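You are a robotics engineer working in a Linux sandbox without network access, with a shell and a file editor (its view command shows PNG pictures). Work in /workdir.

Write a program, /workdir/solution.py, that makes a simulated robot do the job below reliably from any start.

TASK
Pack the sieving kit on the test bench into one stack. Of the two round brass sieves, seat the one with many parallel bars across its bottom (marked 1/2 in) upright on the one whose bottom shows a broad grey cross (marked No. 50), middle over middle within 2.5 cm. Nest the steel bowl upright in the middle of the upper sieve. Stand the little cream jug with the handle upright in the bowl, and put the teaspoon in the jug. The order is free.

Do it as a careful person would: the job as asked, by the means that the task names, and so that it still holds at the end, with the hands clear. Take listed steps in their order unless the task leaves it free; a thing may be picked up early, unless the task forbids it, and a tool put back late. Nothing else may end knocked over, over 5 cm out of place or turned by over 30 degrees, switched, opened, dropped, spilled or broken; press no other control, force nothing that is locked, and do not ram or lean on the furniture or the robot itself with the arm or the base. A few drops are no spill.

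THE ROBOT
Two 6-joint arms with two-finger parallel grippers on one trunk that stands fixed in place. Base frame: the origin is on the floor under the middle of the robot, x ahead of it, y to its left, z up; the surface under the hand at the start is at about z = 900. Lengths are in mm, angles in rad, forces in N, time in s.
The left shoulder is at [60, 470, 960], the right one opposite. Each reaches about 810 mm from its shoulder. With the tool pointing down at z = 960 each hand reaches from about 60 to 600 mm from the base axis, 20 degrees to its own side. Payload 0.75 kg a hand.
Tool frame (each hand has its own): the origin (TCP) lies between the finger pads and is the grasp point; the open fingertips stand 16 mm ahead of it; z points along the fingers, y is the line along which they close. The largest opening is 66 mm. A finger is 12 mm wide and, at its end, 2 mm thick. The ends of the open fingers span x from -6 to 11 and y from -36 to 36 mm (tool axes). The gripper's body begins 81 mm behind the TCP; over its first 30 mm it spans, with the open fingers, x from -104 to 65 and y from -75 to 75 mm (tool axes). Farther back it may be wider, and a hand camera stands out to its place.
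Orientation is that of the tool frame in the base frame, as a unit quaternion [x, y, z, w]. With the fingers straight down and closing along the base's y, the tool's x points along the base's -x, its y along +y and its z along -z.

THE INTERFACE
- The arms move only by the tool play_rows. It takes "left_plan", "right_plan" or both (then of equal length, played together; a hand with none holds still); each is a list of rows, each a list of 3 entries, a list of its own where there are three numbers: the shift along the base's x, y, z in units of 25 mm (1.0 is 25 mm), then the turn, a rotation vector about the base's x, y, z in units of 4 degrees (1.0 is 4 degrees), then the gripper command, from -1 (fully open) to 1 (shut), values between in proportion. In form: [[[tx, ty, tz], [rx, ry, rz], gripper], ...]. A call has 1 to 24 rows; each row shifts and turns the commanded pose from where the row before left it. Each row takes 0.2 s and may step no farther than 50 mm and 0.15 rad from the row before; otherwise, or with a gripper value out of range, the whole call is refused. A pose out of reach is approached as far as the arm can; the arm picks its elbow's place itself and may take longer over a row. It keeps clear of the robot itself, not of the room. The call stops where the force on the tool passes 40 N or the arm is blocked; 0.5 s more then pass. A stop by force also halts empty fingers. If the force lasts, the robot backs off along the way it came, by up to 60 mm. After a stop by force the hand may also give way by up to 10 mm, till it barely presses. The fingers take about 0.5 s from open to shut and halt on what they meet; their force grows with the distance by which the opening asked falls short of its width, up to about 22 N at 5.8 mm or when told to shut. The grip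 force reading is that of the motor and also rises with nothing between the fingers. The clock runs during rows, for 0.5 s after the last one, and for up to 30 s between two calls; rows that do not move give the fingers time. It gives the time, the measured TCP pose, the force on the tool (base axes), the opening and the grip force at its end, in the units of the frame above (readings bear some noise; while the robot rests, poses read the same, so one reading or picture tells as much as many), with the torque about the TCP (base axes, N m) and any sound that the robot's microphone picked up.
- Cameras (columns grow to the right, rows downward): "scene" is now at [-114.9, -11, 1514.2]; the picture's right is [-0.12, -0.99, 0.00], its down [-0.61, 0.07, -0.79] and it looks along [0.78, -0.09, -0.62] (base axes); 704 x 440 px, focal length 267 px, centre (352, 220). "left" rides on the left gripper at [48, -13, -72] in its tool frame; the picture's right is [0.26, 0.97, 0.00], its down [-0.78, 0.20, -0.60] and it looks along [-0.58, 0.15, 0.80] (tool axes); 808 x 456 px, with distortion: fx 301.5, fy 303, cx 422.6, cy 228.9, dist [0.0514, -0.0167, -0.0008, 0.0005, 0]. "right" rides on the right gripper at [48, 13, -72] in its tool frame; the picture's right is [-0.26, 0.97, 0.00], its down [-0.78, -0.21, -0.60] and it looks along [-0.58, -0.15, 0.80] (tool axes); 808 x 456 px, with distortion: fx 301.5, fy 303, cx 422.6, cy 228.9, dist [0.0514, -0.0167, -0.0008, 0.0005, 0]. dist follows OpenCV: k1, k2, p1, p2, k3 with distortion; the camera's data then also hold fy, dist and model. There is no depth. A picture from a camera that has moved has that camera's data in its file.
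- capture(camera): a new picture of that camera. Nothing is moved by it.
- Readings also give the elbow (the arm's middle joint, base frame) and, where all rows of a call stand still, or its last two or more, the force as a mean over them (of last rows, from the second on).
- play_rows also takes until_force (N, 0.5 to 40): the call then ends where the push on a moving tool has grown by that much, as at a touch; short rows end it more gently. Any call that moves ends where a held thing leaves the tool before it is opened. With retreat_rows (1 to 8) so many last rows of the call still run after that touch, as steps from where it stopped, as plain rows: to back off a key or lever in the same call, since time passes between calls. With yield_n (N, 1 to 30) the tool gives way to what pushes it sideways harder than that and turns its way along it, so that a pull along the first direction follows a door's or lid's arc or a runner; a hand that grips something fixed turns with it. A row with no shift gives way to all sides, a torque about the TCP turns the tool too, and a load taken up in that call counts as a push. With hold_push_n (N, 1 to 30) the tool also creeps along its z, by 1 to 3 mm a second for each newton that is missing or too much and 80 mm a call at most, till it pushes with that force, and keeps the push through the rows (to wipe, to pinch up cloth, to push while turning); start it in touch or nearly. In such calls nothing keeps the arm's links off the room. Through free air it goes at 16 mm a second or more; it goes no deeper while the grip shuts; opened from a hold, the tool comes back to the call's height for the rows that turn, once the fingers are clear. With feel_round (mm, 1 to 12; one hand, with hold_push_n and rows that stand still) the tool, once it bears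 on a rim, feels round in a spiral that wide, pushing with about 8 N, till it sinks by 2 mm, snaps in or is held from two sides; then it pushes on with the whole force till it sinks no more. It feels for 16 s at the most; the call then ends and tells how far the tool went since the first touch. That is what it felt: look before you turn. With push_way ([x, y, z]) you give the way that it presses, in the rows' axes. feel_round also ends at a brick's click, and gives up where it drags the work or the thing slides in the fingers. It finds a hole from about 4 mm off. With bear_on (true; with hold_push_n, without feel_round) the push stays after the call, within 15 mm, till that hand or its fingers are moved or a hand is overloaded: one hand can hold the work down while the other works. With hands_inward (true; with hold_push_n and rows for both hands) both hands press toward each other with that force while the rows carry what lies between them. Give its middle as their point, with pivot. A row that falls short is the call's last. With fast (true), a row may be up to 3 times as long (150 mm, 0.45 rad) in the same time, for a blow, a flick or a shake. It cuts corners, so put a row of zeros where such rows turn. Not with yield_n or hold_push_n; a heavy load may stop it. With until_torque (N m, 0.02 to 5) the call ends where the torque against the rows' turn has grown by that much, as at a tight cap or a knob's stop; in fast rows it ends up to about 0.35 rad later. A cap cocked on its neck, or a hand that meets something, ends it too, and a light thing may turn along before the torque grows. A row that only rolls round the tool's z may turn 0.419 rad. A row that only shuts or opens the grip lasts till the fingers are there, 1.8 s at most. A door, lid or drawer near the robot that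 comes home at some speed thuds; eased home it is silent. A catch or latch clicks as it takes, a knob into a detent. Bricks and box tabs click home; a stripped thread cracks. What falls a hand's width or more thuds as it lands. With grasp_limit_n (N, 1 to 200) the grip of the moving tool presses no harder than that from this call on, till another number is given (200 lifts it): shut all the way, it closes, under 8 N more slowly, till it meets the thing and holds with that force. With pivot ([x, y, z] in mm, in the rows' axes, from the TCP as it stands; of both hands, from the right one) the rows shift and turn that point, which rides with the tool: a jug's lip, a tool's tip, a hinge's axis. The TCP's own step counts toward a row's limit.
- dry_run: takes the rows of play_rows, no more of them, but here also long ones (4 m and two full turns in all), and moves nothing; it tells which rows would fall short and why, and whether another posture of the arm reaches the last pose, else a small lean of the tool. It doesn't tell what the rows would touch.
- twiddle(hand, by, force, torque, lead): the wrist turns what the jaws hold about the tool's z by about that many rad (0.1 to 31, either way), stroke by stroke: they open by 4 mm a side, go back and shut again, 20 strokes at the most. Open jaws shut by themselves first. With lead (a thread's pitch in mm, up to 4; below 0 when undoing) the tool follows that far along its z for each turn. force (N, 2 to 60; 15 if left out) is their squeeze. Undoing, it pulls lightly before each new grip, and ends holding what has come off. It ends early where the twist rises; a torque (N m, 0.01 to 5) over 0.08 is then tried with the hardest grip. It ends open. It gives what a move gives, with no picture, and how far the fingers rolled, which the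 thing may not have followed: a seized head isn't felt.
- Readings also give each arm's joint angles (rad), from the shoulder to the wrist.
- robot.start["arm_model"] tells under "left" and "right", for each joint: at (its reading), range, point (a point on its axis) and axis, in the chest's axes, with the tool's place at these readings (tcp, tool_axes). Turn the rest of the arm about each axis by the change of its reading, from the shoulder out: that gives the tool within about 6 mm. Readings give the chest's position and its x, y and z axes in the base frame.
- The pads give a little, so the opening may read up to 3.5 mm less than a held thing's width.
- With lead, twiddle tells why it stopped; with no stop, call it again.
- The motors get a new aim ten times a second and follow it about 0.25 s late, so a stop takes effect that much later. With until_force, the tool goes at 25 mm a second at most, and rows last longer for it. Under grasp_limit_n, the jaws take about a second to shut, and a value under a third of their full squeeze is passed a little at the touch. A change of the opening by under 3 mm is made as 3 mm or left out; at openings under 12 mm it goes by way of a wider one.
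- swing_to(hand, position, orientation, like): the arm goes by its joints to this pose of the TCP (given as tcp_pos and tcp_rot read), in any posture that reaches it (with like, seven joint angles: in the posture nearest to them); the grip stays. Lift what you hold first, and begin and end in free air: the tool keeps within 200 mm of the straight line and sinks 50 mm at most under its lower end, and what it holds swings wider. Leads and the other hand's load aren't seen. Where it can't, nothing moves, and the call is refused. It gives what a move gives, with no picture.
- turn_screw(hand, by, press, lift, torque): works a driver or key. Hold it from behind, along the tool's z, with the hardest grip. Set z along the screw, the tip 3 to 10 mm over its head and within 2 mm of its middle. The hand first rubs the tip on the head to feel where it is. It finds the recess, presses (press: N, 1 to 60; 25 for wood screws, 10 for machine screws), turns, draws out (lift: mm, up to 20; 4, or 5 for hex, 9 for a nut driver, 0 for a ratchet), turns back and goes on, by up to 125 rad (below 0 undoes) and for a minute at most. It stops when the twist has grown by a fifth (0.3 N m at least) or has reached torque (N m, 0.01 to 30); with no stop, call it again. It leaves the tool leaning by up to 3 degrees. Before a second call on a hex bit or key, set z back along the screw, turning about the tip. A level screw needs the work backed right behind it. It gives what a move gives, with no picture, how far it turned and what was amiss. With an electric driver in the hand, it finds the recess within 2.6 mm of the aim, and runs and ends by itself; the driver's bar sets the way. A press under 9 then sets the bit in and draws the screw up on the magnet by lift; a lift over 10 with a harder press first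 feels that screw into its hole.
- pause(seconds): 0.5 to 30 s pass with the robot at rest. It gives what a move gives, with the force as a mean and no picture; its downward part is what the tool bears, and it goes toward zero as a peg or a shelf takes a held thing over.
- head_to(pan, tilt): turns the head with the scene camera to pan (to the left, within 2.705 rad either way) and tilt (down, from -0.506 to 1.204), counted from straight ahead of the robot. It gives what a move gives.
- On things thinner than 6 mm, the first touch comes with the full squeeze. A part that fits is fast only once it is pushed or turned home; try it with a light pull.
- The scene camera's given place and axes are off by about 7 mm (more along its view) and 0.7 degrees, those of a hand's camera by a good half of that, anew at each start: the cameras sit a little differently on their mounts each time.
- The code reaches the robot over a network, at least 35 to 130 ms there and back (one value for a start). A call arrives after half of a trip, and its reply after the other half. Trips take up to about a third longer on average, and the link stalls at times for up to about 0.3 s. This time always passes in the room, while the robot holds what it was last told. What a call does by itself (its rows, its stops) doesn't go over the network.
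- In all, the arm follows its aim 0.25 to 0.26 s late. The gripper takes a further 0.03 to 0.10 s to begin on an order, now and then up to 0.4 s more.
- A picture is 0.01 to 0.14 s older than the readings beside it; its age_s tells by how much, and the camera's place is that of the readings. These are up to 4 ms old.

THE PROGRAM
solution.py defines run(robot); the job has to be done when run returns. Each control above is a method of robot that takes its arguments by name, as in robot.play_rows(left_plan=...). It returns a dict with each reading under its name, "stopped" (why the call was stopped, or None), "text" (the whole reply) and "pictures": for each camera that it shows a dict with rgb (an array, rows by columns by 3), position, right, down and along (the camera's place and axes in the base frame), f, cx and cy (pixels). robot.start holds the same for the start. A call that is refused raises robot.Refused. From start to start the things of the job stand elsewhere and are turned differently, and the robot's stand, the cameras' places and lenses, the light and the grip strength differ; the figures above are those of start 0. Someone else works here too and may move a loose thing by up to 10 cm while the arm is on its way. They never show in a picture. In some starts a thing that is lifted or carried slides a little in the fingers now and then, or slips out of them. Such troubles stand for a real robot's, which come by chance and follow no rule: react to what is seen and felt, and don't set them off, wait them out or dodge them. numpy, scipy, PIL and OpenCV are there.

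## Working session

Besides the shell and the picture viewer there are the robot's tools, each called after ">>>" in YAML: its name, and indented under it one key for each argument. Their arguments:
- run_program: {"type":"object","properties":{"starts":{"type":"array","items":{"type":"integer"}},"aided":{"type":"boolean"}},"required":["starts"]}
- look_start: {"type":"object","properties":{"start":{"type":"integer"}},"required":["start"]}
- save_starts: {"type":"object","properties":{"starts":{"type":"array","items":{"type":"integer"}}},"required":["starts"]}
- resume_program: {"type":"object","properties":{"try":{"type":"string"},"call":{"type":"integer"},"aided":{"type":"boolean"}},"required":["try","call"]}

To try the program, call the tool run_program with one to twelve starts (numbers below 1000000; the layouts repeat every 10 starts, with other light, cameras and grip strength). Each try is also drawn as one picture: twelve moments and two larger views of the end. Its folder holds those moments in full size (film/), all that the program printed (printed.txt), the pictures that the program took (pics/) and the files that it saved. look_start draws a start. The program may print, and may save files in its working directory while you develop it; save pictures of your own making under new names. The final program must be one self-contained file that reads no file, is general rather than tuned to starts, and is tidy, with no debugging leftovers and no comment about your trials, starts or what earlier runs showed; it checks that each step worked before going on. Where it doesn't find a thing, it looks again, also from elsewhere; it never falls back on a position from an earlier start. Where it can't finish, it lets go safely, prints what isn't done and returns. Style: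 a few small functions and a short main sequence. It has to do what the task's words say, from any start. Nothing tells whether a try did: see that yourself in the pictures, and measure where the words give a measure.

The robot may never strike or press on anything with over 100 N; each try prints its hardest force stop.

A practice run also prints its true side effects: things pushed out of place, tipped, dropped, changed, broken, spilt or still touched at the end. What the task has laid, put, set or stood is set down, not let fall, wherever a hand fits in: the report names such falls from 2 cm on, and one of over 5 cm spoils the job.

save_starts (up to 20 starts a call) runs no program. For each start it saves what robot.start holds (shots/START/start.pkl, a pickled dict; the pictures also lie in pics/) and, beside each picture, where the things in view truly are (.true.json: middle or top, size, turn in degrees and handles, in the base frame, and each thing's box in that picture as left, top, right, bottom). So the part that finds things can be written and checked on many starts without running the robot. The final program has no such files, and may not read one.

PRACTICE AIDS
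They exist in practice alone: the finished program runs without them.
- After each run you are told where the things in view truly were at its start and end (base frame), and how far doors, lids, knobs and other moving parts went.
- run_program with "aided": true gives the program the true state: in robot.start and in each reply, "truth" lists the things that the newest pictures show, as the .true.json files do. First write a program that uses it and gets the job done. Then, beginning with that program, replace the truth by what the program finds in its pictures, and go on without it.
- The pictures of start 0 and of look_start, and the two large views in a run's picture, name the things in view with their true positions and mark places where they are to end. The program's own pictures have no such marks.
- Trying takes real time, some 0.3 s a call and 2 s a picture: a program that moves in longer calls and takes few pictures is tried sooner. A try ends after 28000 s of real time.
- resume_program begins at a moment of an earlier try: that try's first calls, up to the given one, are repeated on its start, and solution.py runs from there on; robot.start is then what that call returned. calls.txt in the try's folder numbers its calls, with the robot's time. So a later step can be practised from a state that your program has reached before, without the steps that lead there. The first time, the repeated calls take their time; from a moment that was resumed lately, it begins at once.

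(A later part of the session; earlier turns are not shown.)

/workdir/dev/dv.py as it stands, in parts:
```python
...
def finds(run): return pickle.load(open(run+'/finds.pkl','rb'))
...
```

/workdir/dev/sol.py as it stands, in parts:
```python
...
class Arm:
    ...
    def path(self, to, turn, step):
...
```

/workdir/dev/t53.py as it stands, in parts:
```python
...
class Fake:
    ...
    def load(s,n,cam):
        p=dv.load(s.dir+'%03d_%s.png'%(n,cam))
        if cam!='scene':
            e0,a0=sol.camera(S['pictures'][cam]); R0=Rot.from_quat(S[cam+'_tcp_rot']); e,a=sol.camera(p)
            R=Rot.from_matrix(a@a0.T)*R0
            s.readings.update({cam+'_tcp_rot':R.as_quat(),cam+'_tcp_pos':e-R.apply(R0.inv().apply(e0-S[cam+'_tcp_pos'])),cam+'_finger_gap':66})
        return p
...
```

```bash
cd /workdir; python3 - <<'E'
import pickle,numpy as np
from scipy.spatial.transform import Rotation as Rot
L=pickle.load(open('runs/076_start247/log.pkl','rb'))
am=L[0][2]['arm_model']['right']
print({k:(v if k!='joints' else [j['range'] for j in v]) for k,v in am.items()} if isinstance(am,dict) else am)
for n in list(range(139,153))+list(range(161,176))+[184,185,192,193,194,196,213]:
    k,kw,r=L[n]
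    if k=='play_rows' and 'right_plan' in kw:
        R=Rot.from_quat(r['right_tcp_rot'])
        print(n,len(kw['right_plan']),np.round(r['right_tcp_pos']),np.round(r['right_joint angles'],2),'z',R.apply([0,0,1]).round(2),'rot',(np.sum([p[1] for p in kw['right_plan']],0)*4).round(), round(r['time'],1))
print(L[167][2]['text'][:1500]); print(L[168][2]['text'][:500])
E
```

```text
{'at': [0.85277, -0.0658, 0.0, 1.30062, 0.00244, 1.91672, 0.85067], 'range': [[-3.05433, 3.05433], [-1.81514, 1.22173], [0.0, 0.0], [0.03491, 3.10669], [-3.05433, 3.05433], [-1.8326, 2.19911], [-3.05433, 3.05433]], 'point': [[60.0, -470.0, -48.1], [60.0, -470.0, 0.0], [60.0, -470.0, 0.0], [86.1, -440.1, 303.3], [210.3, -297.9, 369.2], [272.4, -226.8, 402.2], [271.6, -227.4, 297.4]], 'axis': [[0.0, 0.0, 1.0], [-0.7531, 0.6579, 0.0], [0.0, 0.0, 0.0], [-0.7531, 0.6579, 0.0], [0.6211, 0.711, 0.3297], [-0.7536, 0.6573, 0.0023], [-0.0083, -0.006, -0.9999]], 'slides': [False, False, False, False, False, False, False], 'tcp': [270.9, -228.0, 202.4], 'tool_axes': [[-1.0, -0.0021, 0.0075], [-0.0021, 1.0, -0.006], [-0.0075, -0.006, -1.0]]}
139 16 [ 456.  -58. 1128.] [ 0.61  0.3   0.    1.21  0.73  1.   -0.8 ] z [ 0.16  0.79 -0.59] rot [ 33. -44.  65.] 191.0
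140 2 [ 460.  -51. 1090.] [ 0.61  0.32  0.    1.31  0.8   0.89 -0.92] z [ 0.16  0.8  -0.58] rot [ 0. -0.  0.] 192.0
143 23 [ 473. -168. 1086.] [ 0.55  0.32  0.    1.09  0.22  1.41 -2.48] z [ 0.15  0.34 -0.93] rot [-29. -54.  96.] 198.3
144 1 [ 471. -175. 1055.] [ 0.54  0.24  0.    1.34  0.22  1.18 -2.57] z [ 0.22  0.37 -0.91] rot [ 1. -5.  1.] 199.0
146 3 [ 437. -126. 1025.] [ 0.65  0.32  0.    1.31  0.25  1.22 -2.4 ] z [ 0.1   0.36 -0.93] rot [-0. 10. -2.] 200.8
147 5 [ 443. -116.  967.] [ 0.65  0.4   0.    1.38  0.29  1.09 -2.45] z [ 0.07  0.37 -0.93] rot [-0.  2.  0.] 202.4
150 4 [ 443. -115. 1085.] [ 0.65  0.4   0.    0.97  0.26  1.49 -2.34] z [ 0.06  0.36 -0.93] rot [0. 0. 0.] 206.5
151 24 [ 264. -454. 1162.] [ 0.02 -0.35  0.    1.59  0.07  2.06 -0.1 ] z [-0.16  0.06 -0.99] rot [ -16.   26. -164.] 211.8
152 1 [ 256. -470. 1166.] [-0.06 -0.37  0.    1.6   0.07  2.08 -0.05] z [-0.16  0.07 -0.98] rot [-0.  0. -7.] 212.6
161 16 [ 455.  -54. 1125.] [ 0.62  0.34  0.    1.15  0.69  1.06 -0.73] z [ 0.13  0.77 -0.63] rot [ 38. -43.  65.] 225.5
162 2 [ 457.  -50. 1086.] [ 0.62  0.34  0.    1.29  0.77  0.94 -0.88] z [ 0.13  0.78 -0.61] rot [ 0. -1.  1.] 226.5
166 23 [ 462. -105. 1094.] [ 0.57  0.81  0.    0.24  0.52  1.95 -1.25] z [-0.18  0.43 -0.89] rot [-27. -54.  97.] 230.6
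167 14 [ 488. -152. 1074.] [ 0.58  0.92  0.    0.03  0.18  2.11 -2.34] z [-0.02  0.17 -0.98] rot [ -4. -41.  53.] 234.0
168 4 [ 497. -159. 1074.] [ 0.55  0.92  0.    0.03  0.21  2.1  -2.47] z [-0.02  0.2  -0.98] rot [ 10. -15.   1.] 235.4
169 3 [ 497. -159. 1074.] [ 0.55  0.92  0.    0.03  0.21  2.1  -2.47] z [-0.02  0.2  -0.98] rot [ 10. -13.  -5.] 236.5
170 3 [ 497. -159. 1074.] [ 0.55  0.92  0.    0.03  0.21  2.1  -2.47] z [-0.02  0.2  -0.98] rot [ 10. -13.  -5.] 237.3
172 3 [ 497. -159. 1074.] [ 0.55  0.92  0.    0.03  0.21  2.1  -2.47] z [-0.02  0.2  -0.98] rot [ 9. -4. -6.] 239.2
173 9 [ 498. -159. 1071.] [ 0.55  0.92  0.    0.04  0.21  2.09 -2.47] z [-0.03  0.2  -0.98] rot [ 9. -4. -6.] 240.6
175 24 [ 498. -159. 1069.] [ 0.55  0.92  0.    0.05  0.21  2.09 -2.46] z [-0.04  0.19 -0.98] rot [ -20.   18. -178.] 244.5
184 21 [ 498. -159. 1066.] [ 0.55  0.89  0.    0.12  0.21  2.07 -2.43] z [-0.05  0.18 -0.98] rot [  20.   40. -104.] 255.0
185 20 [ 497. -158. 1062.] [ 0.55  0.87  0.    0.17  0.2   2.05 -2.42] z [-0.06  0.17 -0.98] rot [  21.   39. -103.] 255.7
192 5 [ 494. -137. 1084.] [ 0.6   0.9   0.    0.03  0.18  2.03 -2.36] z [ 0.05  0.23 -0.97] rot [ 13. -21.  -0.] 261.0
193 3 [ 500. -120. 1085.] [ 0.62  0.91  0.    0.02  0.15  1.96 -2.39] z [ 0.11  0.25 -0.96] rot [ 11. -14.  -1.] 262.2
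194 3 [ 500. -120. 1085.] [ 0.62  0.91  0.    0.03  0.16  1.96 -2.39] z [ 0.11  0.25 -0.96] rot [  9. -10.  -2.] 263.6
196 24 [ 501. -121. 1078.] [ 0.62  0.91  0.    0.05  0.15  1.96 -2.38] z [ 0.1   0.24 -0.97] rot [  -5.   29. -176.] 267.0
213 23 [ 460. -411. 1292.] [-0.05  0.46  0.    0.06  0.52  2.21  0.21] z [ 0.34  0.38 -0.86] rot [  -7.   27. -168.] 289.6
time: 234.0
left_tcp_pos: [289.1, 227.7, 1121.5]
left_tcp_rot: [0.465, 0.859, -0.06, 0.203]
left_contact_force: [-1.1, 0.4, 2.9]
left_ft_torque: [0.2, 0.14, 0.03]
left_finger_gap: 65.5
left_grasp_force: 0.0
left_joint angles: [0.824, -0.349, 0.0, 1.782, -0.017, 1.281, -0.169]
left_elbow: [28.0, 504.1, 1261.9]
right_tcp_pos: [488.3, -151.8, 1074.4]
right_tcp_rot: [0.994, -0.061, -0.017, -0.086]
right_contact_force: [10.8, 8.0, 14.0]
right_ft_torque: [-0.28, 0.2, -0.05]
right_finger_gap: 66.1
right_grasp_force: 0.1
right_joint angles: [0.579, 0.915, 0.0, 0.031, 0.183, 2.11, -2.339]
right_elbow: [289.1, -320.2, 1096.1]
right joints allow a turn about the tool's z of: [5.585, -0.349]
chest position: [0.0, -0.0, 960.0]
chest axes: [[1.0, 0.0, 0.0], [0.0, 1.0, 0.0], [0.0, 0.0, 1.0]]
head pan, tilt: [-0.298, 0.799]
time: 235.4
left_tcp_pos: [289.1, 227.7, 1121.4]
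left_tcp_rot: [0.465, 0.859, -0.06, 0.203]
left_contact_force: [-0.9, -0.7, 2.5]
left_ft_torque: [0.2, 0.08, -0.01]
left_finger_gap: 65.5
left_grasp_force: 0.1
left_joint angles: [0.824, -0.347, 0.0, 1.782, -0.017, 1.281, -0.169]
left_elbow: [28.0, 504.1, 1261.9]
right_tcp_pos: [496.8, -158.8, 1074.5]
right_tcp_rot: [0.995, -0.005, -0.012, -0.1]
right_contact_force: [10.6, 7.3, 13.5]
right_ft_torque: [-0.24, 0.22, -0.03]
right_finger_gap: 66.1
rig
```

```bash
cd /workdir; cat /tmp/m2.py; python3 /tmp/m2.py 076_start242 2 188r 192r; cp /tmp/m.png /tmp/m1.png; python3 /tmp/m2.py 076_start247 2 145r 148r; python3 -c "
import cv2,numpy as np
a=cv2.imread('/tmp/m1.png');b=cv2.imread('/tmp/m.png');cv2.imwrite('/tmp/m.png',np.vstack([a,b]));print(a.shape)"
```

```text
import sys
from PIL import Image, ImageDraw
run=sys.argv[1]; C=int(sys.argv[2]); fs=sys.argv[3:]; W,H=1600//C,int(1600/C*.62)
im=Image.new('RGB',(C*W,H*((len(fs)+C-1)//C)))
for k,f in enumerate(fs):
    name={'s':'scene','l':'left','r':'right'}[f[-1]]
    t=Image.open('/workdir/runs/%s/pics/%s_%s.png'%(run,f[:-1],name))
    t=t.crop((260,100,500,250)) if name=='scene' else t.crop((80,0,760,422))
    t=t.resize((W,H),Image.BICUBIC); ImageDraw.Draw(t).text((4,4),f,fill='yellow'); im.paste(t,((k%C)*W,(k//C)*H))
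im.save('/tmp/m.png')
(1736, 1600, 3)Traceback (most recent call last):
  File "/tmp/m2.py", line 7, in <module>
    t=Image.open('/workdir/runs/%s/pics/%s_%s.png'%(run,f[:-1],name))
    fp = builtins.open(filename, "rb")
FileNotFoundError: [Errno 2] No such file or directory: '/workdir/runs/076_start242/pics/188_right.png'
Traceback (most recent call last):
  File "/tmp/m2.py", line 7, in <module>
    t=Image.open('/workdir/runs/%s/pics/%s_%s.png'%(run,f[:-1],name))
FileNotFoundError: [Errno 2] No such file or directory: '/workdir/runs/076_start247/pics/145_right.png'
```

View /tmp/m.png

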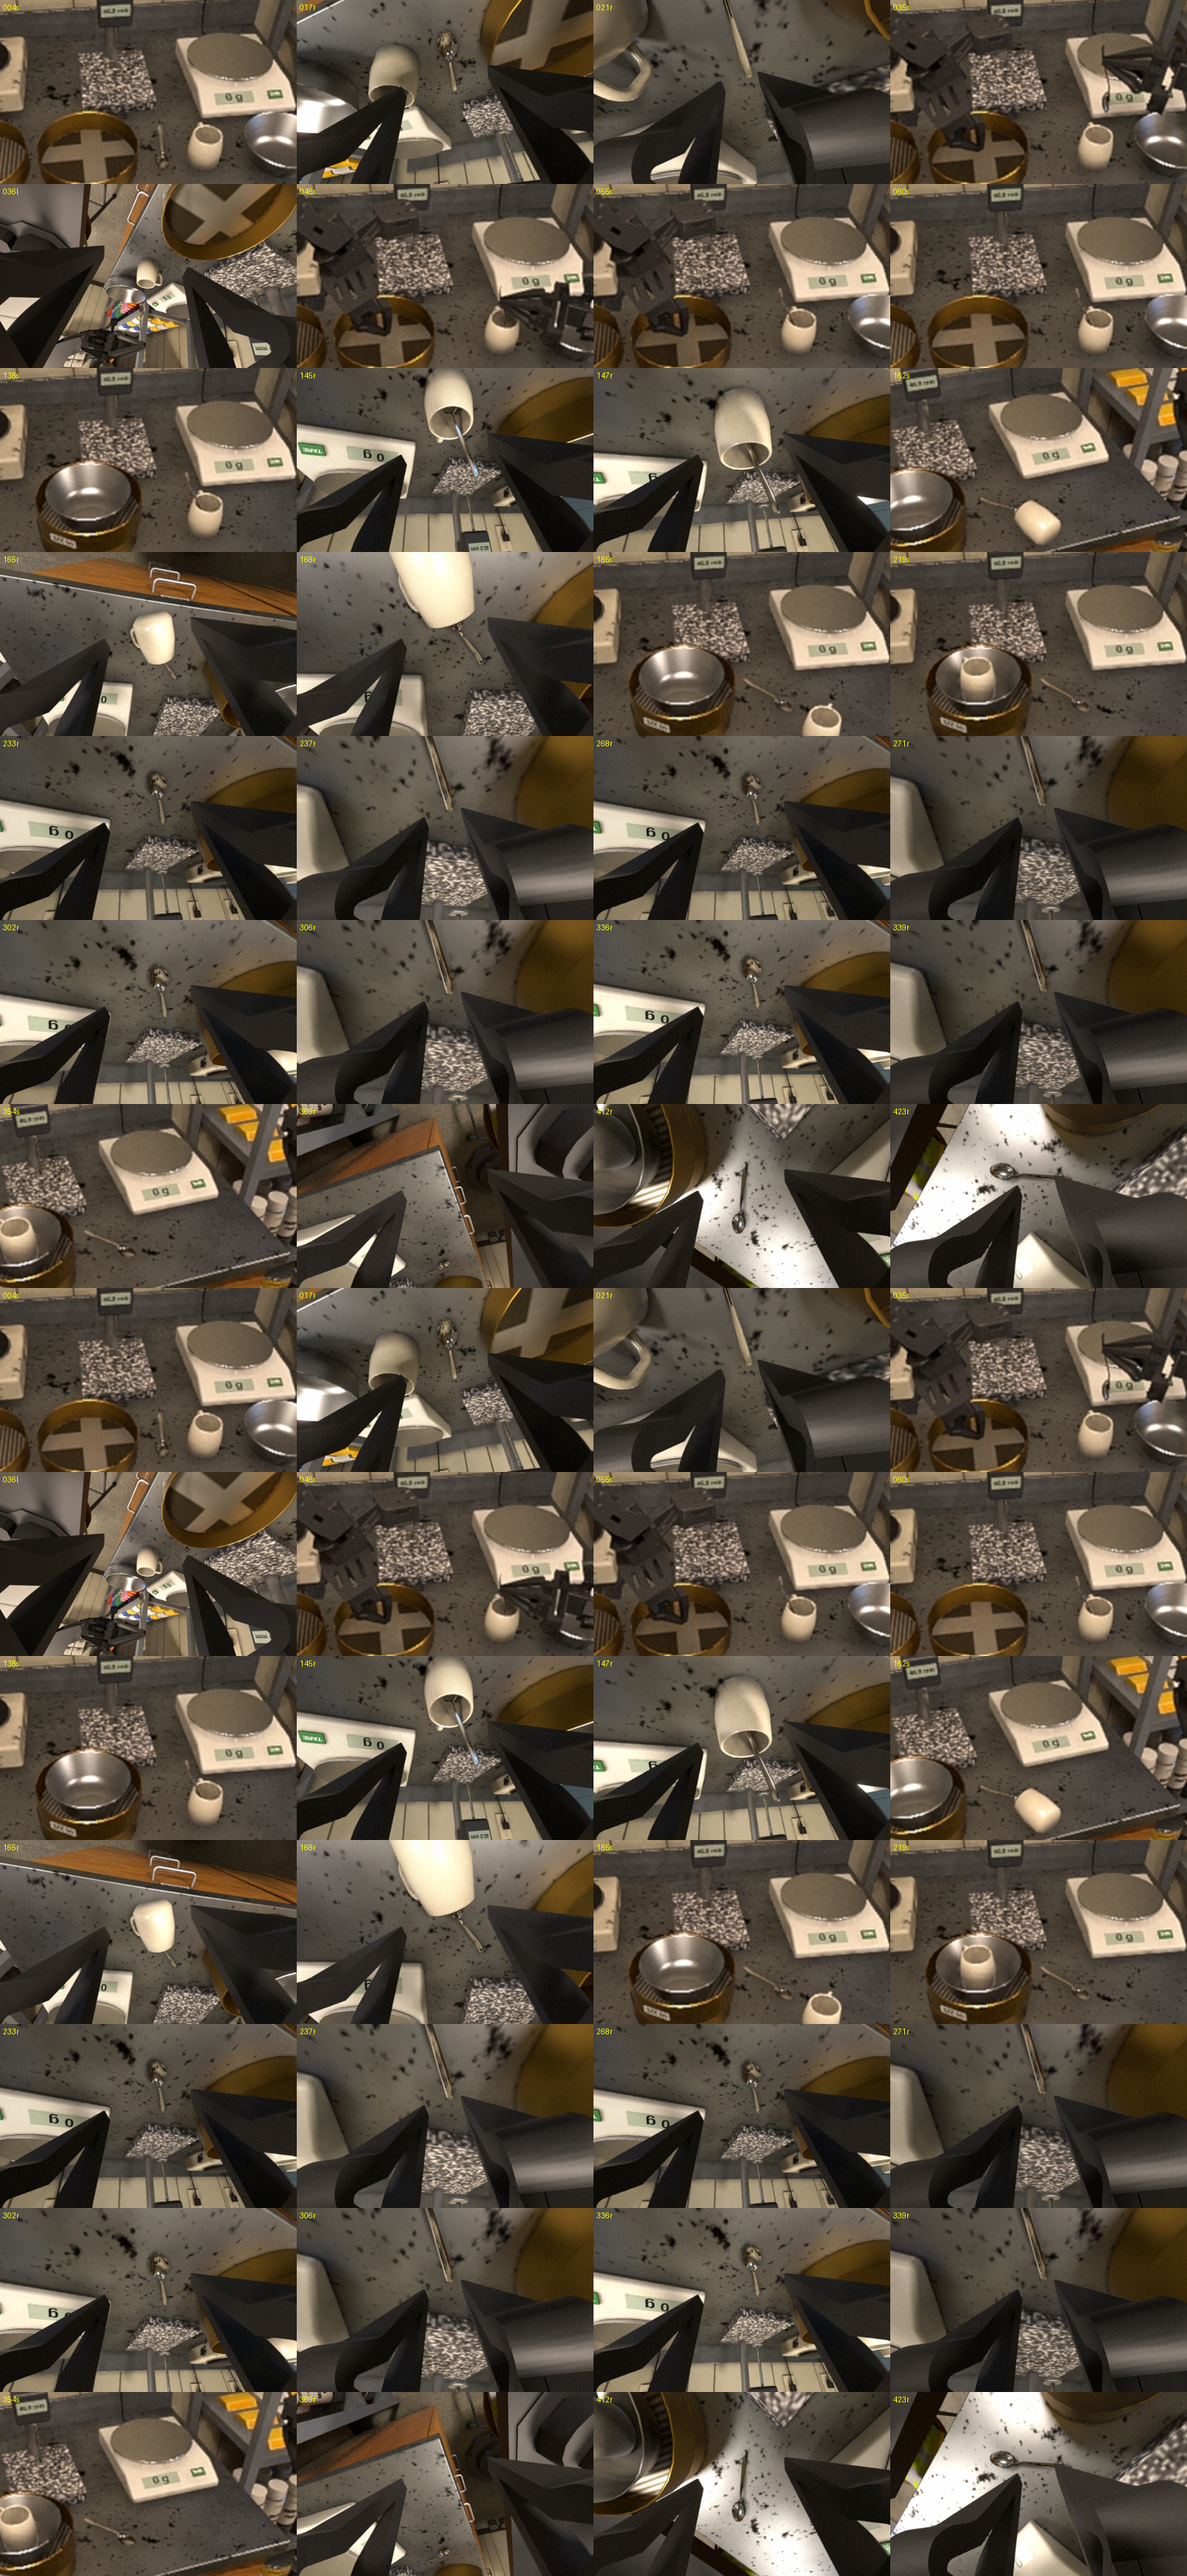

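```bash
cd /workdir; cat > /tmp/mv.py <<'E'
import sys, cv2, numpy as np
C=int(sys.argv[1]); fs=sys.argv[2:]; W=1300//C; H=int(W*.565)
T=[]
for f in fs:
    r,n=f.split(':'); import glob
    d=glob.glob('/workdir/runs/'+r.replace('_','_start'))[0]
    t=cv2.resize(cv2.imread('%s/v%s.jpg'%(d,n)),(W,H),interpolation=cv2.INTER_AREA); cv2.putText(t,f,(60,16),0,.5,(0,255,255)); T.append(t)
while len(T)%C: T.append(0*T[0])
cv2.imwrite('/tmp/m.png',np.vstack([np.hstack(T[k:k+C]) for k in range(0,len(T),C)]))
E
rm /tmp/m.png; python3 /tmp/mv.py 2 076_242:188r 076_242:192r 076_247:145r 076_247:148r
```

```text
(no output)
```

View /tmp/m.png

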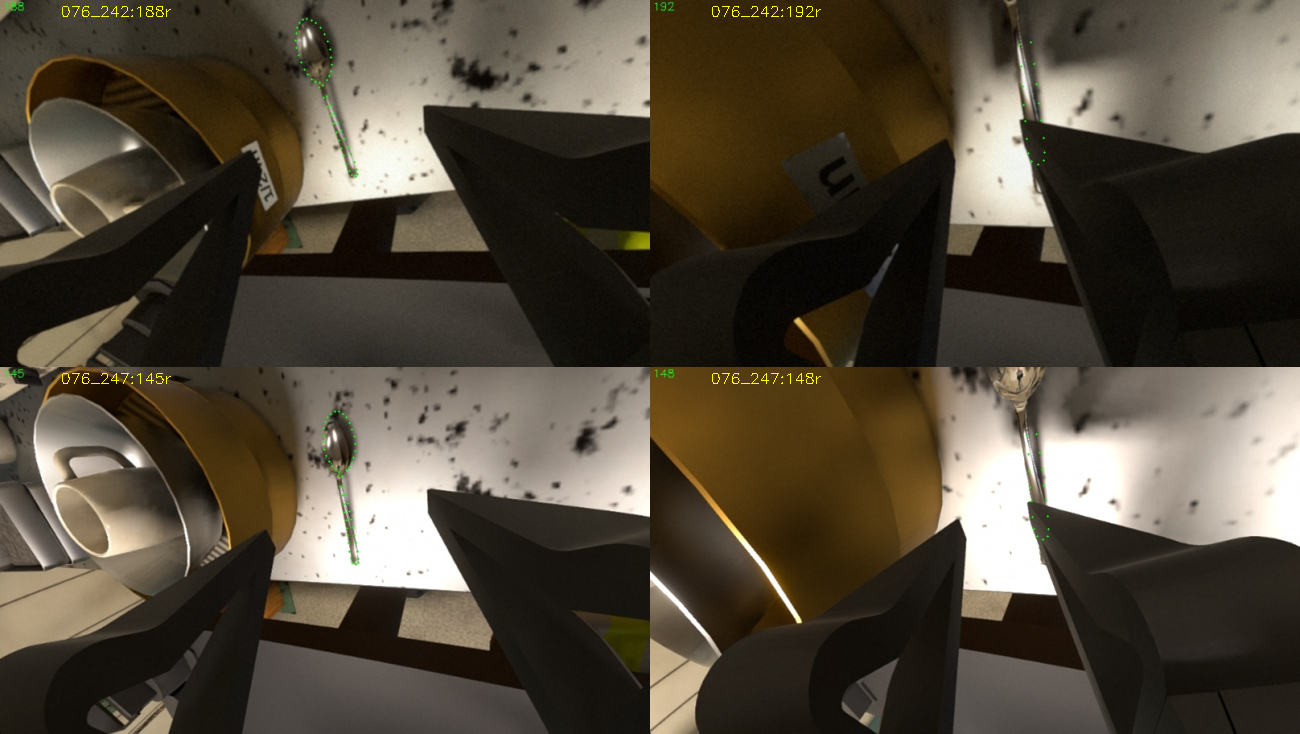

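```bash
cd /workdir; for s in 240 244; do echo; awk '/== put_spoon/{p=1} p' runs/076_start$s/notes.txt | grep -E "==|SETBACK|teaspoon|scan_spoon" | grep -v "== survey" | cut -c1-150 | sed 's/  */ /g; s/\[ /[/g' | head -48; done
```

```text
== put_spoon ['right', 'left']
== shift_spoon ['right']
== take_spoon ['right']
 find ['r122'] teaspoon q0.35 [406 -106 898] d[4 6 -2] lean [0 0 362] ERR [-4 9 -2] true [410 -115 907] tilt 0 yaw 0.0
!! SETBACK ('the teaspoon is not to be seen',)
 find ['r125'] teaspoon q0.24 [416 -104 900] d[10 2 0] lean [0 0 368] ERR [6 11 0] true [410 -115 907] tilt 0 yaw 0.0
Looking again: the teaspoon is not to be seen
 scan_spoon (402, -112, 355)
== put_spoon ['right', 'left']
== shift_spoon ['right']
== take_spoon ['right']
 find ['r145'] teaspoon q0.35 [413 -108 902] d[11 5 2] lean [0 0 360] ERR [3 7 2] true [410 -115 907] tilt 0 yaw 0.0
 find ['r148'] teaspoon q0.46 [413 -106 900] d[0 1 0] lean [0 0 362] ERR [3 9 0] true [410 -115 907] tilt 0 yaw 0.0
!! SETBACK ('stopped in row 7 (right hand): the held thing left the tool; the commanded pose is now the measured one',)
== let_go ['right']
 scan_spoon (391, -238, 340)
== put_spoon ['right', 'left']
== take_spoon ['right']
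 find ['r183'] teaspoon q0.54 [406 -235 893] d[14 4 -7] lean [0 0 338] ERR [-6 13 -8] true [412 -248 908] tilt 176 yaw -21.0
!! SETBACK ('the teaspoon is not to be seen',)
 find ['r187'] teaspoon q0.28 [407 -237 900] d[1 -2 0] lean [0 0 340] ERR [3 -55 -1] true [404 -182 908] tilt 176 yaw -26.0
Looking again: the teaspoon is not to be seen
 scan_spoon (391, -175, 335)
== put_spoon ['right', 'left']
== shift_spoon ['right']
== take_spoon ['right']
 find ['r207'] teaspoon q0.49 [402 -170 900] d[10 5 0] lean [0 0 330] ERR [-2 12 -1] true [404 -182 908] tilt 176 yaw -26.0
 find ['r211'] teaspoon q0.51 [411 -183 900] d[9 -13 0] lean [0 0 329] ERR [7 -1 -1] true [404 -182 908] tilt 176 yaw -26.0
== let_go ['right']
 scan_spoon (475, -497, 350)
== put_spoon ['right', 'left']
== take_spoon ['right']
!! SETBACK ('the teaspoon is not to be seen',)
 find ['r245'] teaspoon q0.02 [476 -482 899] d[0 15 -1] lean [0 0 332] ERR [28 -232 -2] true [448 -250 908] tilt 176 yaw -27.0
Looking again: the teaspoon is not to be seen
 scan_spoon (440, -242, 330)
== put_spoon ['right', 'left']
== take_spoon ['right']
 find ['r264'] teaspoon q0.56 [447 -236 892] d[7 6 -8] lean [0 0 332] ERR [-1 14 -9] true [448 -250 908] tilt 176 yaw -27.0
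 find ['r268'] teaspoon q0.79 [441 -238 900] d[-7 -3 0] lean [0 0 331] ERR [-7 12 -1] true [448 -250 908] tilt 176 yaw -27.0
 pinched ['s281', 'l282'] teaspoon q0.23 [438 -166 1081] d[4 7 -10] lean [15 11 -52] ERR [2 11 -20] true [437 -179 1108] tilt 150 yaw -5
 pinched ['s285', 'l286'] teaspoon q0.21 [427 34 1128] d[-9 -5 7] lean [90 -20 -102] ERR [-4 12 -11] true [430 15 1139] tilt 94 yaw -13
!! SETBACK ('the teaspoon is not to be seen',)
 find ['s292', 'l293'] teaspoon q0.15 [434 29 1021] d[-3 -7 -15] lean [78 -18 -118] ERR [-7 4 -27] true [440 18 1049] tilt 108 yaw -1
Lifting again: the teaspoon is not to be seen
 pinched ['s301', 'l302'] teaspoon q0.23 [443 27 1145] d[6 -9 0] lean [77 -17 -103] ERR [1 1 -12] true [440 19 1159] tilt 109 yaw -1
 pinched ['s306', 'l307'] teaspoon q0.24 [435 36 1130] d[-2 -2 4] lean [74 -19 -104] ERR [0 -1 -10] true [433 30 1141] tilt 110 yaw -1
!! SETBACK ('the teaspoon is not to be seen',)

== put_spoon ['right', 'left']
== shift_spoon ['right']
== take_spoon ['right']
 find ['r123'] teaspoon q0.33 [487 -141 900] d[-2 0 0] lean [0 0 179] ERR [18 -3 0] true [469 -138 907] tilt 0 yaw 180.0
 find ['r127'] teaspoon q0.78 [484 -134 900] d[-3 6 0] lean [0 0 179] ERR [15 4 0] true [469 -138 907] tilt 0 yaw 180.0
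== let_go ['right']
 scan_spoon (503, -231, 215)
== put_spoon ['right', 'left']
== take_spoon ['right']
 find ['r160'] teaspoon q0.49 [510 -227 900] d[7 5 0] lean [0 0 216] ERR [14 3 0] true [496 -230 907] tilt 18 yaw -144.0
 find ['r163'] teaspoon q0.75 [510 -227 900] d[0 -1 0] lean [0 0 215] ERR [14 3 0] true [496 -230 907] tilt 18 yaw -144.0
 pinched ['s175', 'l176'] teaspoon q0.34 [523 37 1144] d[5 -6 -2] lean [68 -25 -109] ERR [29 -9 -8] true [492 40 1154] tilt 80 yaw -98.0
 pinched ['s178', 'l179'] teaspoon q0.29 [520 50 1128] d[-2 3 3] lean [74 -33 -112] ERR [29 -5 -5] true [488 48 1134] tilt 84 yaw -103.0
!! SETBACK ('the teaspoon is not to be seen',)
 find ['s185', 'l186'] teaspoon q0.15 [525 38 1036] d[4 -3 1] lean [72 -27 -106] ERR [34 -7 -3] true [489 39 1041] tilt 81 yaw -109.0
Lifting again: the teaspoon is not to be seen
 pinched ['s193', 'l194'] teaspoon q0.32 [523 43 1157] d[2 -2 -1] lean [70 -28 -112] ERR [29 -5 -5] true [492 42 1164] tilt 81 yaw -107.0
 pinched ['s196', 'l197'] teaspoon q0.31 [515 49 1127] d[-3 2 0] lean [74 -32 -111] ERR [27 -3 -6] true [485 46 1134] tilt 85 yaw -94.0
!! SETBACK ('the teaspoon is not to be seen',)
 find ['s203', 'l204'] teaspoon q0.16 [528 36 1035] d[7 -8 -2] lean [71 -25 -105] ERR [35 -10 -7] true [491 40 1043] tilt 81 yaw -115.0
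Lifting again: the teaspoon is not to be seen
 pinched ['s212', 'l213'] teaspoon q0.35 [525 39 1147] d[4 -5 -3] lean [72 -20 -107] ERR [30 -8 -7] true [494 41 1156] tilt 81 yaw -113.0
 pinched ['s215', 'l216'] teaspoon q0.35 [513 48 1126] d[-3 4 2] lean [74 -32 -112] ERR [27 -4 -7] true [483 46 1134] tilt 84 yaw -114.0
!! SETBACK ('the teaspoon is not to be seen',)
 find ['s222', 'l223'] teaspoon q0.17 [527 35 1034] d[7 -6 -2] lean [72 -26 -105] ERR [35 -10 -6] true [490 39 1042] tilt 81 yaw -122.0
Lifting again: the teaspoon is not to be seen
 pinched ['s231', 'l232'] teaspoon q0.32 [521 43 1156] d[3 0 0] lean [71 -25 -109] ERR [28 -4 -4] true [490 41 1162] tilt 82 yaw -116.0
 pinched ['s236', 'l237'] teaspoon q0.38 [518 43 1127] d[-2 0 -2] lean [74 -32 -112] ERR [27 -3 -7] true [488 40 1135] tilt 84 yaw -120.0
!! SETBACK ('the teaspoon is not to be seen',)
 find ['s243', 'l244'] teaspoon q0.16 [513 43 1040] d[-5 3 -1] lean [74 -27 -111] ERR [23 -1 -8] true [487 38 1049] tilt 82 yaw -117.0
Lifting again: the teaspoon is not to be seen
!! SETBACK ('the jug would not take the thing',)
== let_go ['right']
 scan_spoon (517, -242, 230)
== put_spoon ['right', 'left']
== take_spoon ['right']
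 find ['r273'] teaspoon q0.51 [525 -235 897] d[7 7 -3] lean [0 0 229] ERR [22 2 -3] true [503 -237 907] tilt 13 yaw -133.0
 find ['r276'] teaspoon q0.69 [525 -236 900] d[0 0 0] lean [0 0 230] ERR [22 1 0] true [503 -237 907] tilt 13 yaw -133.0
 pinched ['s288', 'l289'] teaspoon q0.26 [524 33 1141] d[3 -6 -3] lean [66 -24 -111] ERR [31 -10 -6] true [491 37 1149] tilt 79 yaw -12
 pinched ['s293', 'l294'] teaspoon q0.31 [515 46 1132] d[-7 5 4] lean [76 -27 -111] ERR [26 -5 -3] true [486 44 1136] tilt 86 yaw -139.0
 find ['s302', 'l303'] teaspoon q0.39 [522 43 1031] d[0 2 -6] lean [75 -26 -111] ERR [30 -5 -7] true [489 41 1039] tilt 98 yaw -150.0
== let_go ['right']
 stands ['s308', 'l309'] teaspoon q0.53 [533 45 1016] lean [49 -35 -139] ERR [27 -7 -5] true [502 47 1024] tilt 62 yaw -153.0
```

```bash
cd /workdir; python3 /tmp/mv.py 2 076_244:185s 076_244:186l 076_240:292s 076_240:293l
```

```text
(no output)
```

View /tmp/m.png

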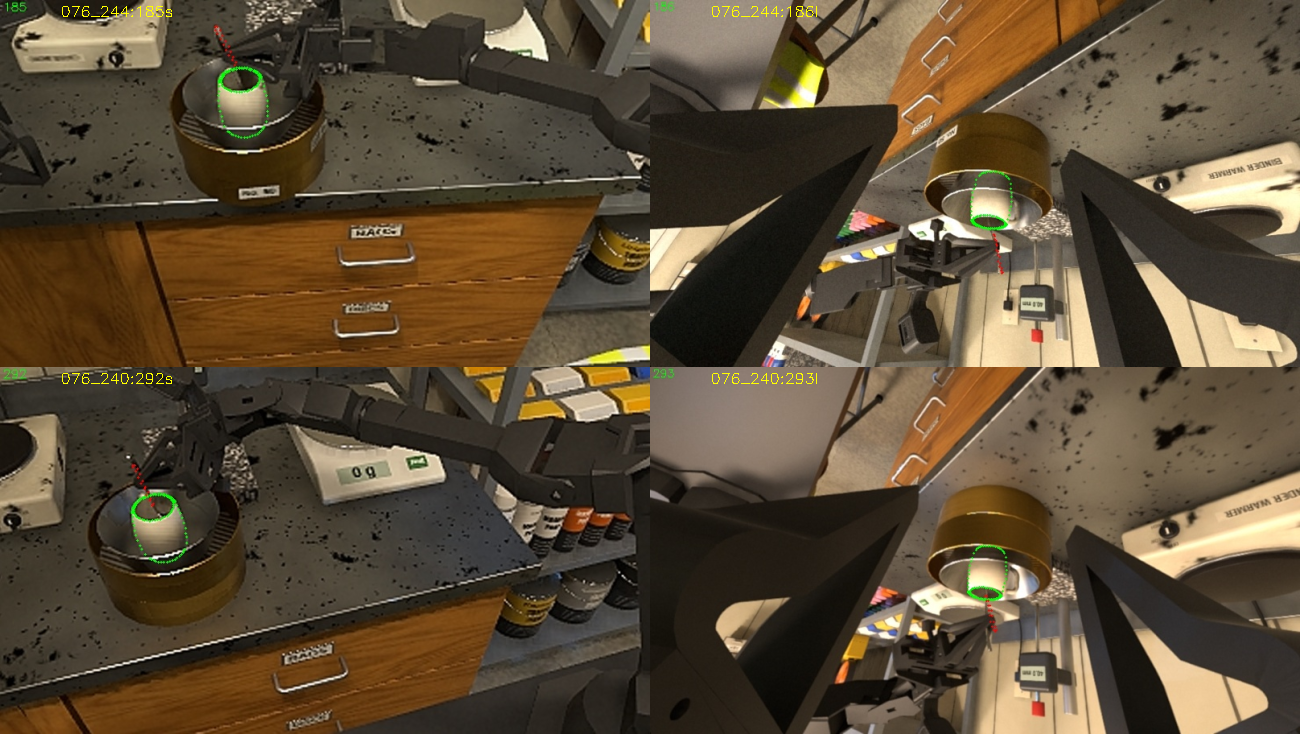

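```bash
cd /workdir; grep -H -E "find \['s[0-9]+', '[lr][0-9]+'\] teaspoon" runs/0[4-7]*/notes.txt | sed -E 's/runs\/([0-9]+)_start([0-9]+)\/notes.txt: *find/\1_\2/; s/lean \[[^]]*\]//' | python3 -c "
import sys,re
rows=[]
for l in sys.stdin:
    q=float(re.search(r'q(-?[\d.]+)',l).group(1)); rows.append((q,re.sub(r' +',' ',l.strip())))
rows.sort(); print(len(rows),[r[0] for r in rows])
for q,l in rows[:26]: print(l[:150])
"
```

```text
28 [0.11, 0.12, 0.15, 0.15, 0.16, 0.16, 0.16, 0.17, 0.17, 0.18, 0.22, 0.23, 0.27, 0.27, 0.31, 0.33, 0.35, 0.37, 0.38, 0.38, 0.38, 0.39, 0.39, 0.41, 0.42, 0.53, 0.54, 0.62]
076_240 ['s422', 'l423'] teaspoon q0.11 [ 428 30 1038] d[-2 -5 2] ERR [-12 3 -6] true [ 438 20 1045] tilt 99 yaw -133.0
076_240 ['s315', 'l316'] teaspoon q0.12 [ 435 37 1038] d[-1 2 -2] ERR [ -2 3 -11] true [ 435 28 1050] tilt 108 yaw -118.0
076_240 ['s292', 'l293'] teaspoon q0.15 [ 434 29 1021] d[ -3 -7 -15] ERR [ -7 4 -27] true [ 440 18 1049] tilt 108 yaw -112.0
076_244 ['s185', 'l186'] teaspoon q0.15 [ 525 38 1036] d[ 4 -3 1] ERR [34 -7 -3] true [ 489 39 1041] tilt 81 yaw -109.0
076_240 ['s336', 'l337'] teaspoon q0.16 [ 434 39 1035] d[-1 4 1] ERR [ -4 3 -12] true [ 436 29 1048] tilt 109 yaw -119.0
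076_244 ['s203', 'l204'] teaspoon q0.16 [ 528 36 1035] d[ 7 -8 -2] ERR [ 35 -10 -7] true [ 491 40 1043] tilt 81 yaw -115.0
076_244 ['s243', 'l244'] teaspoon q0.16 [ 513 43 1040] d[-5 3 -1] ERR [23 -1 -8] true [ 487 38 1049] tilt 82 yaw -117.0
076_240 ['s356', 'l357'] teaspoon q0.17 [ 442 33 1060] d[ 6 -3 23] ERR [-4 4 18] true [ 444 22 1043] tilt 101 yaw -144.0
076_244 ['s222', 'l223'] teaspoon q0.17 [ 527 35 1034] d[ 7 -6 -2] ERR [ 35 -10 -6] true [ 490 39 1042] tilt 81 yaw -122.0
076_245 ['s182', 'l183'] teaspoon q0.18 [ 420 9 1034] d[0 2 0] ERR [-1 10 -5] true [ 419 -8 1041] tilt 82 yaw -108.0
076_243 ['s236', 'l237'] teaspoon q0.22 [ 404 41 1031] d[ 4 -3 -5] ERR [ -5 0 -11] true [ 407 34 1043] tilt 84 yaw -99.0
074_235 ['s76', 'l77'] teaspoon q0.23 [ 419 -4 1024] d[ -7 -4 -11] ERR [ -6 7 -13] true [ 423 -18 1039] tilt 83 yaw -118.0
075_234 ['s80', 'l81'] teaspoon q0.27 [ 495 39 1058] d[-2 2 5] ERR [-2 7 1] true [ 494 26 1058] tilt 85 yaw -115.0
076_245 ['s202', 'l203'] teaspoon q0.27 [ 419 9 1034] d[ 0 1 -2] ERR [-2 9 -6] true [ 419 -7 1042] tilt 83 yaw -116.0
072_235 ['s131', 'l132'] teaspoon q0.31 [ 423 -1 1036] d[-1 -1 1] ERR [ 2 9 -5] true [ 419 -17 1042] tilt 83 yaw -118.0
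067_218 ['s43', 'l44'] teaspoon q0.33 [ 415 -216 980] d[10 2 2] ERR [ 7 25 4] true [ 404 -247 978] tilt 79 yaw -145.0
076_240 ['s439', 'l440'] teaspoon q0.35 [ 428 30 1039] d[-4 -3 1] ERR [-10 3 -14] true [ 437 21 1053] tilt 101 yaw -146.0
065_212 ['s46', 'l47'] teaspoon q0.37 [ 409 -256 976] d[ 7 -1 -2] ERR [ 1 -7 -5] true [ 404 -254 982] tilt 83 yaw -125.0
064_218 ['s37', 'l38'] teaspoon q0.38 [ 402 -214 1076] d[-2 3 10] ERR [-5 21 -3] true [ 403 -241 1081] tilt 78 yaw -166.0
064_218 ['s44', 'l45'] teaspoon q0.38 [ 409 -215 982] d[4 2 4] ERR [-1 26 3] true [ 406 -247 981] tilt 80 yaw -142.0
073_234 ['s59', 'l60'] teaspoon q0.38 [ 498 35 1034] d[-2 -2 -7] ERR [ -1 1 -18] true [ 496 28 1053] tilt 101 yaw -153.0
064_218 ['s33', 'l34'] teaspoon q0.39 [ 401 -225 1086] d[ -1 -10 -7] ERR [ 0 18 -14] true [ 397 -249 1101] tilt 80 yaw -141.0
076_244 ['s302', 'l303'] teaspoon q0.39 [ 522 43 1031] d[ 0 2 -6] ERR [30 -5 -7] true [ 489 41 1039] tilt 98 yaw -150.0
064_214 ['s36', 'l37'] teaspoon q0.41 [ 520 -194 1068] d[-3 1 -3] ERR [14 -1 -1] true [ 502 -199 1070] tilt 81 yaw -138.0
064_214 ['s33', 'l34'] teaspoon q0.42 [ 520 -180 1104] d[-4 7 5] ERR [15 -1 2] true [ 501 -184 1103] tilt 79 yaw -131.0
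067_204 ['s39', 'l40'] teaspoon q0.53 [ 507 -182 983] d[0 3 4] ERR [ 1 10 2] true [ 502 -197 982] tilt 82 yaw -146.0
```

```bash
cd /workdir; python3 - <<'E'
import pickle,glob,numpy as np,collections
from scipy.spatial.transform import Rotation as Rot
odd=collections.Counter()
for f in sorted(glob.glob('runs/0[5-7]*/log.pkl')):
    L=pickle.load(open(f,'rb')); best=[]
    for n,(k,kw,r) in enumerate(L):
        if k!='play_rows': continue
        h='left' if 'left_plan' in kw else 'right'
        w=np.array(r[h+'_tcp_pos'])-Rot.from_quat(r[h+'_tcp_rot']).apply([0,0,200])-[60,470 if h=='left' else -470,960]
        best.append((r[h+'_joint angles'][3],n,int(np.linalg.norm(w))))
        for l in r['text'].split('\n'):
            if not any(l.startswith(q) for q in('time','left','right','chest','head','stop')): odd[l[:50]]+=1
    best.sort()
    if best and best[0][0]<0.6: print(f[5:-8],[(round(a,2),n,w) for a,n,w in best[:4]])
print(odd.most_common(8))
E
```

```text
051_start202 [(0.48, 138, 599), (0.98, 162, 559), (1.03, 136, 554), (1.06, 133, 550)]
052_start202 [(0.2, 160, 606), (0.2, 162, 605), (0.2, 163, 605), (0.21, 161, 606)]
053_start202 [(0.59, 45, 594), (0.84, 28, 574), (0.89, 31, 569), (0.9, 35, 568)]
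055_start202 [(0.2, 170, 605), (0.21, 172, 605), (0.22, 224, 606), (0.23, 222, 605)]
056_start202 [(0.21, 142, 605), (0.21, 143, 606), (0.27, 144, 605), (0.28, 146, 605)]
057_start202 [(0.55, 61, 596), (0.56, 82, 596), (0.56, 102, 595), (0.62, 101, 592)]
062_start208 [(0.21, 35, 605), (0.21, 34, 605), (0.23, 25, 605), (0.23, 33, 605)]
065_start204 [(0.25, 33, 605), (0.5, 18, 599), (0.62, 32, 592), (0.72, 19, 585)]
065_start214 [(0.22, 32, 605), (0.53, 18, 597), (0.6, 31, 593), (0.72, 19, 584)]
073_start234 [(0.49, 46, 599), (1.13, 37, 540), (1.16, 9, 536), (1.2, 47, 531)]
075_start234 [(0.24, 66, 605), (0.26, 65, 605), (0.28, 64, 605), (0.29, 63, 605)]
076_start240 [(0.23, 401, 606), (0.28, 359, 605), (0.28, 409, 605), (0.29, 400, 604)]
076_start243 [(0.3, 218, 605), (0.31, 217, 604), (0.35, 216, 604), (0.38, 215, 603)]
076_start244 [(0.22, 173, 606), (0.22, 286, 605), (0.23, 285, 606), (0.23, 172, 605)]
076_start245 [(0.55, 36, 596), (0.78, 35, 580), (0.86, 105, 573), (0.96, 90, 562)]
076_start247 [(0.02, 193, 603), (0.03, 194, 603), (0.03, 192, 603), (0.03, 170, 604)]
[('heard: crash, thud', 1), ('heard: thud, thud', 1)]
```

```bash
cd /workdir; sed -n 603,610p runs/076_start242/notes.txt | cut -c1-170; python3 - <<'E'
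import pickle,glob,numpy as np,sys
sys.path.insert(0,'dev')
T=[];F=[]
for f in sorted(glob.glob('runs/0[6-7]*/finds.pkl')):
    for x in pickle.load(open(f,'rb')):
        if x['shape']=='teaspoon' and x['k'].get('reach')==108 and x['truth'] is not None:
            d=np.linalg.norm((x['pose'][:3]-x['truth'][0])[:2]); (T if d<35 else F).append((round(x['q'],2),f[5:-10],x['views'][0]['n']))
print(len(T),sorted(T)[:10]); print(sorted(F))
E
```

```text
== take_spoon ['left']
 #346 l d [-57 400  11] at [ 322  415 1110] F [12 -2  6] gap 65.9  
 #347 l d [ -2  -1 -62] at [ 317  416 1049] F [12 -2  5] gap 65.9  
    find ['l348'] teaspoon q0.22 [415 428 899] d[90 71 -1] lean [ 0  0 84] ERR [-45 593  -1] true [ 460 -165  907] tilt 0 yaw 0.0
 #349 l d [ 92 -19 -42] at [ 403  399 1007] F [-13   2  -4] gap 27.9  
 #350 l d [  7  -2 -50] at [413 398 987] F [-1 -1  1] gap 27.9 the force on the tool passed its limit at 47 N (the readings 
!! SETBACK ('stopped in row 4 (left hand): the force on the tool passed its limit at 47 N (the readings are from after the stop); the commanded pose is now the measured o
Looking again: stopped in row 4 (left hand): the force on the tool passed its limit at 47 N (the readings are from after the stop); the commanded pose is now the measured
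42 [(np.float64(0.02), '072_start235', 36), (np.float64(0.23), '073_start234', 36), (np.float64(0.25), '072_start235', 89), (np.float64(0.26), '072_start235', 110), (np.float64(0.29), '064_start218', 17), (np.float64(0.29), '075_start234', 15), (np.float64(0.3), '072_start235', 15), (np.float64(0.31), '073_start234', 15), (np.float64(0.32), '076_start242', 188), (np.float64(0.32), '076_start242', 395)]
[(np.float64(0.02), '076_start240', 245), (np.float64(0.04), '076_start242', 261), (np.float64(0.04), '076_start242', 329), (np.float64(0.22), '076_start242', 348)]
```

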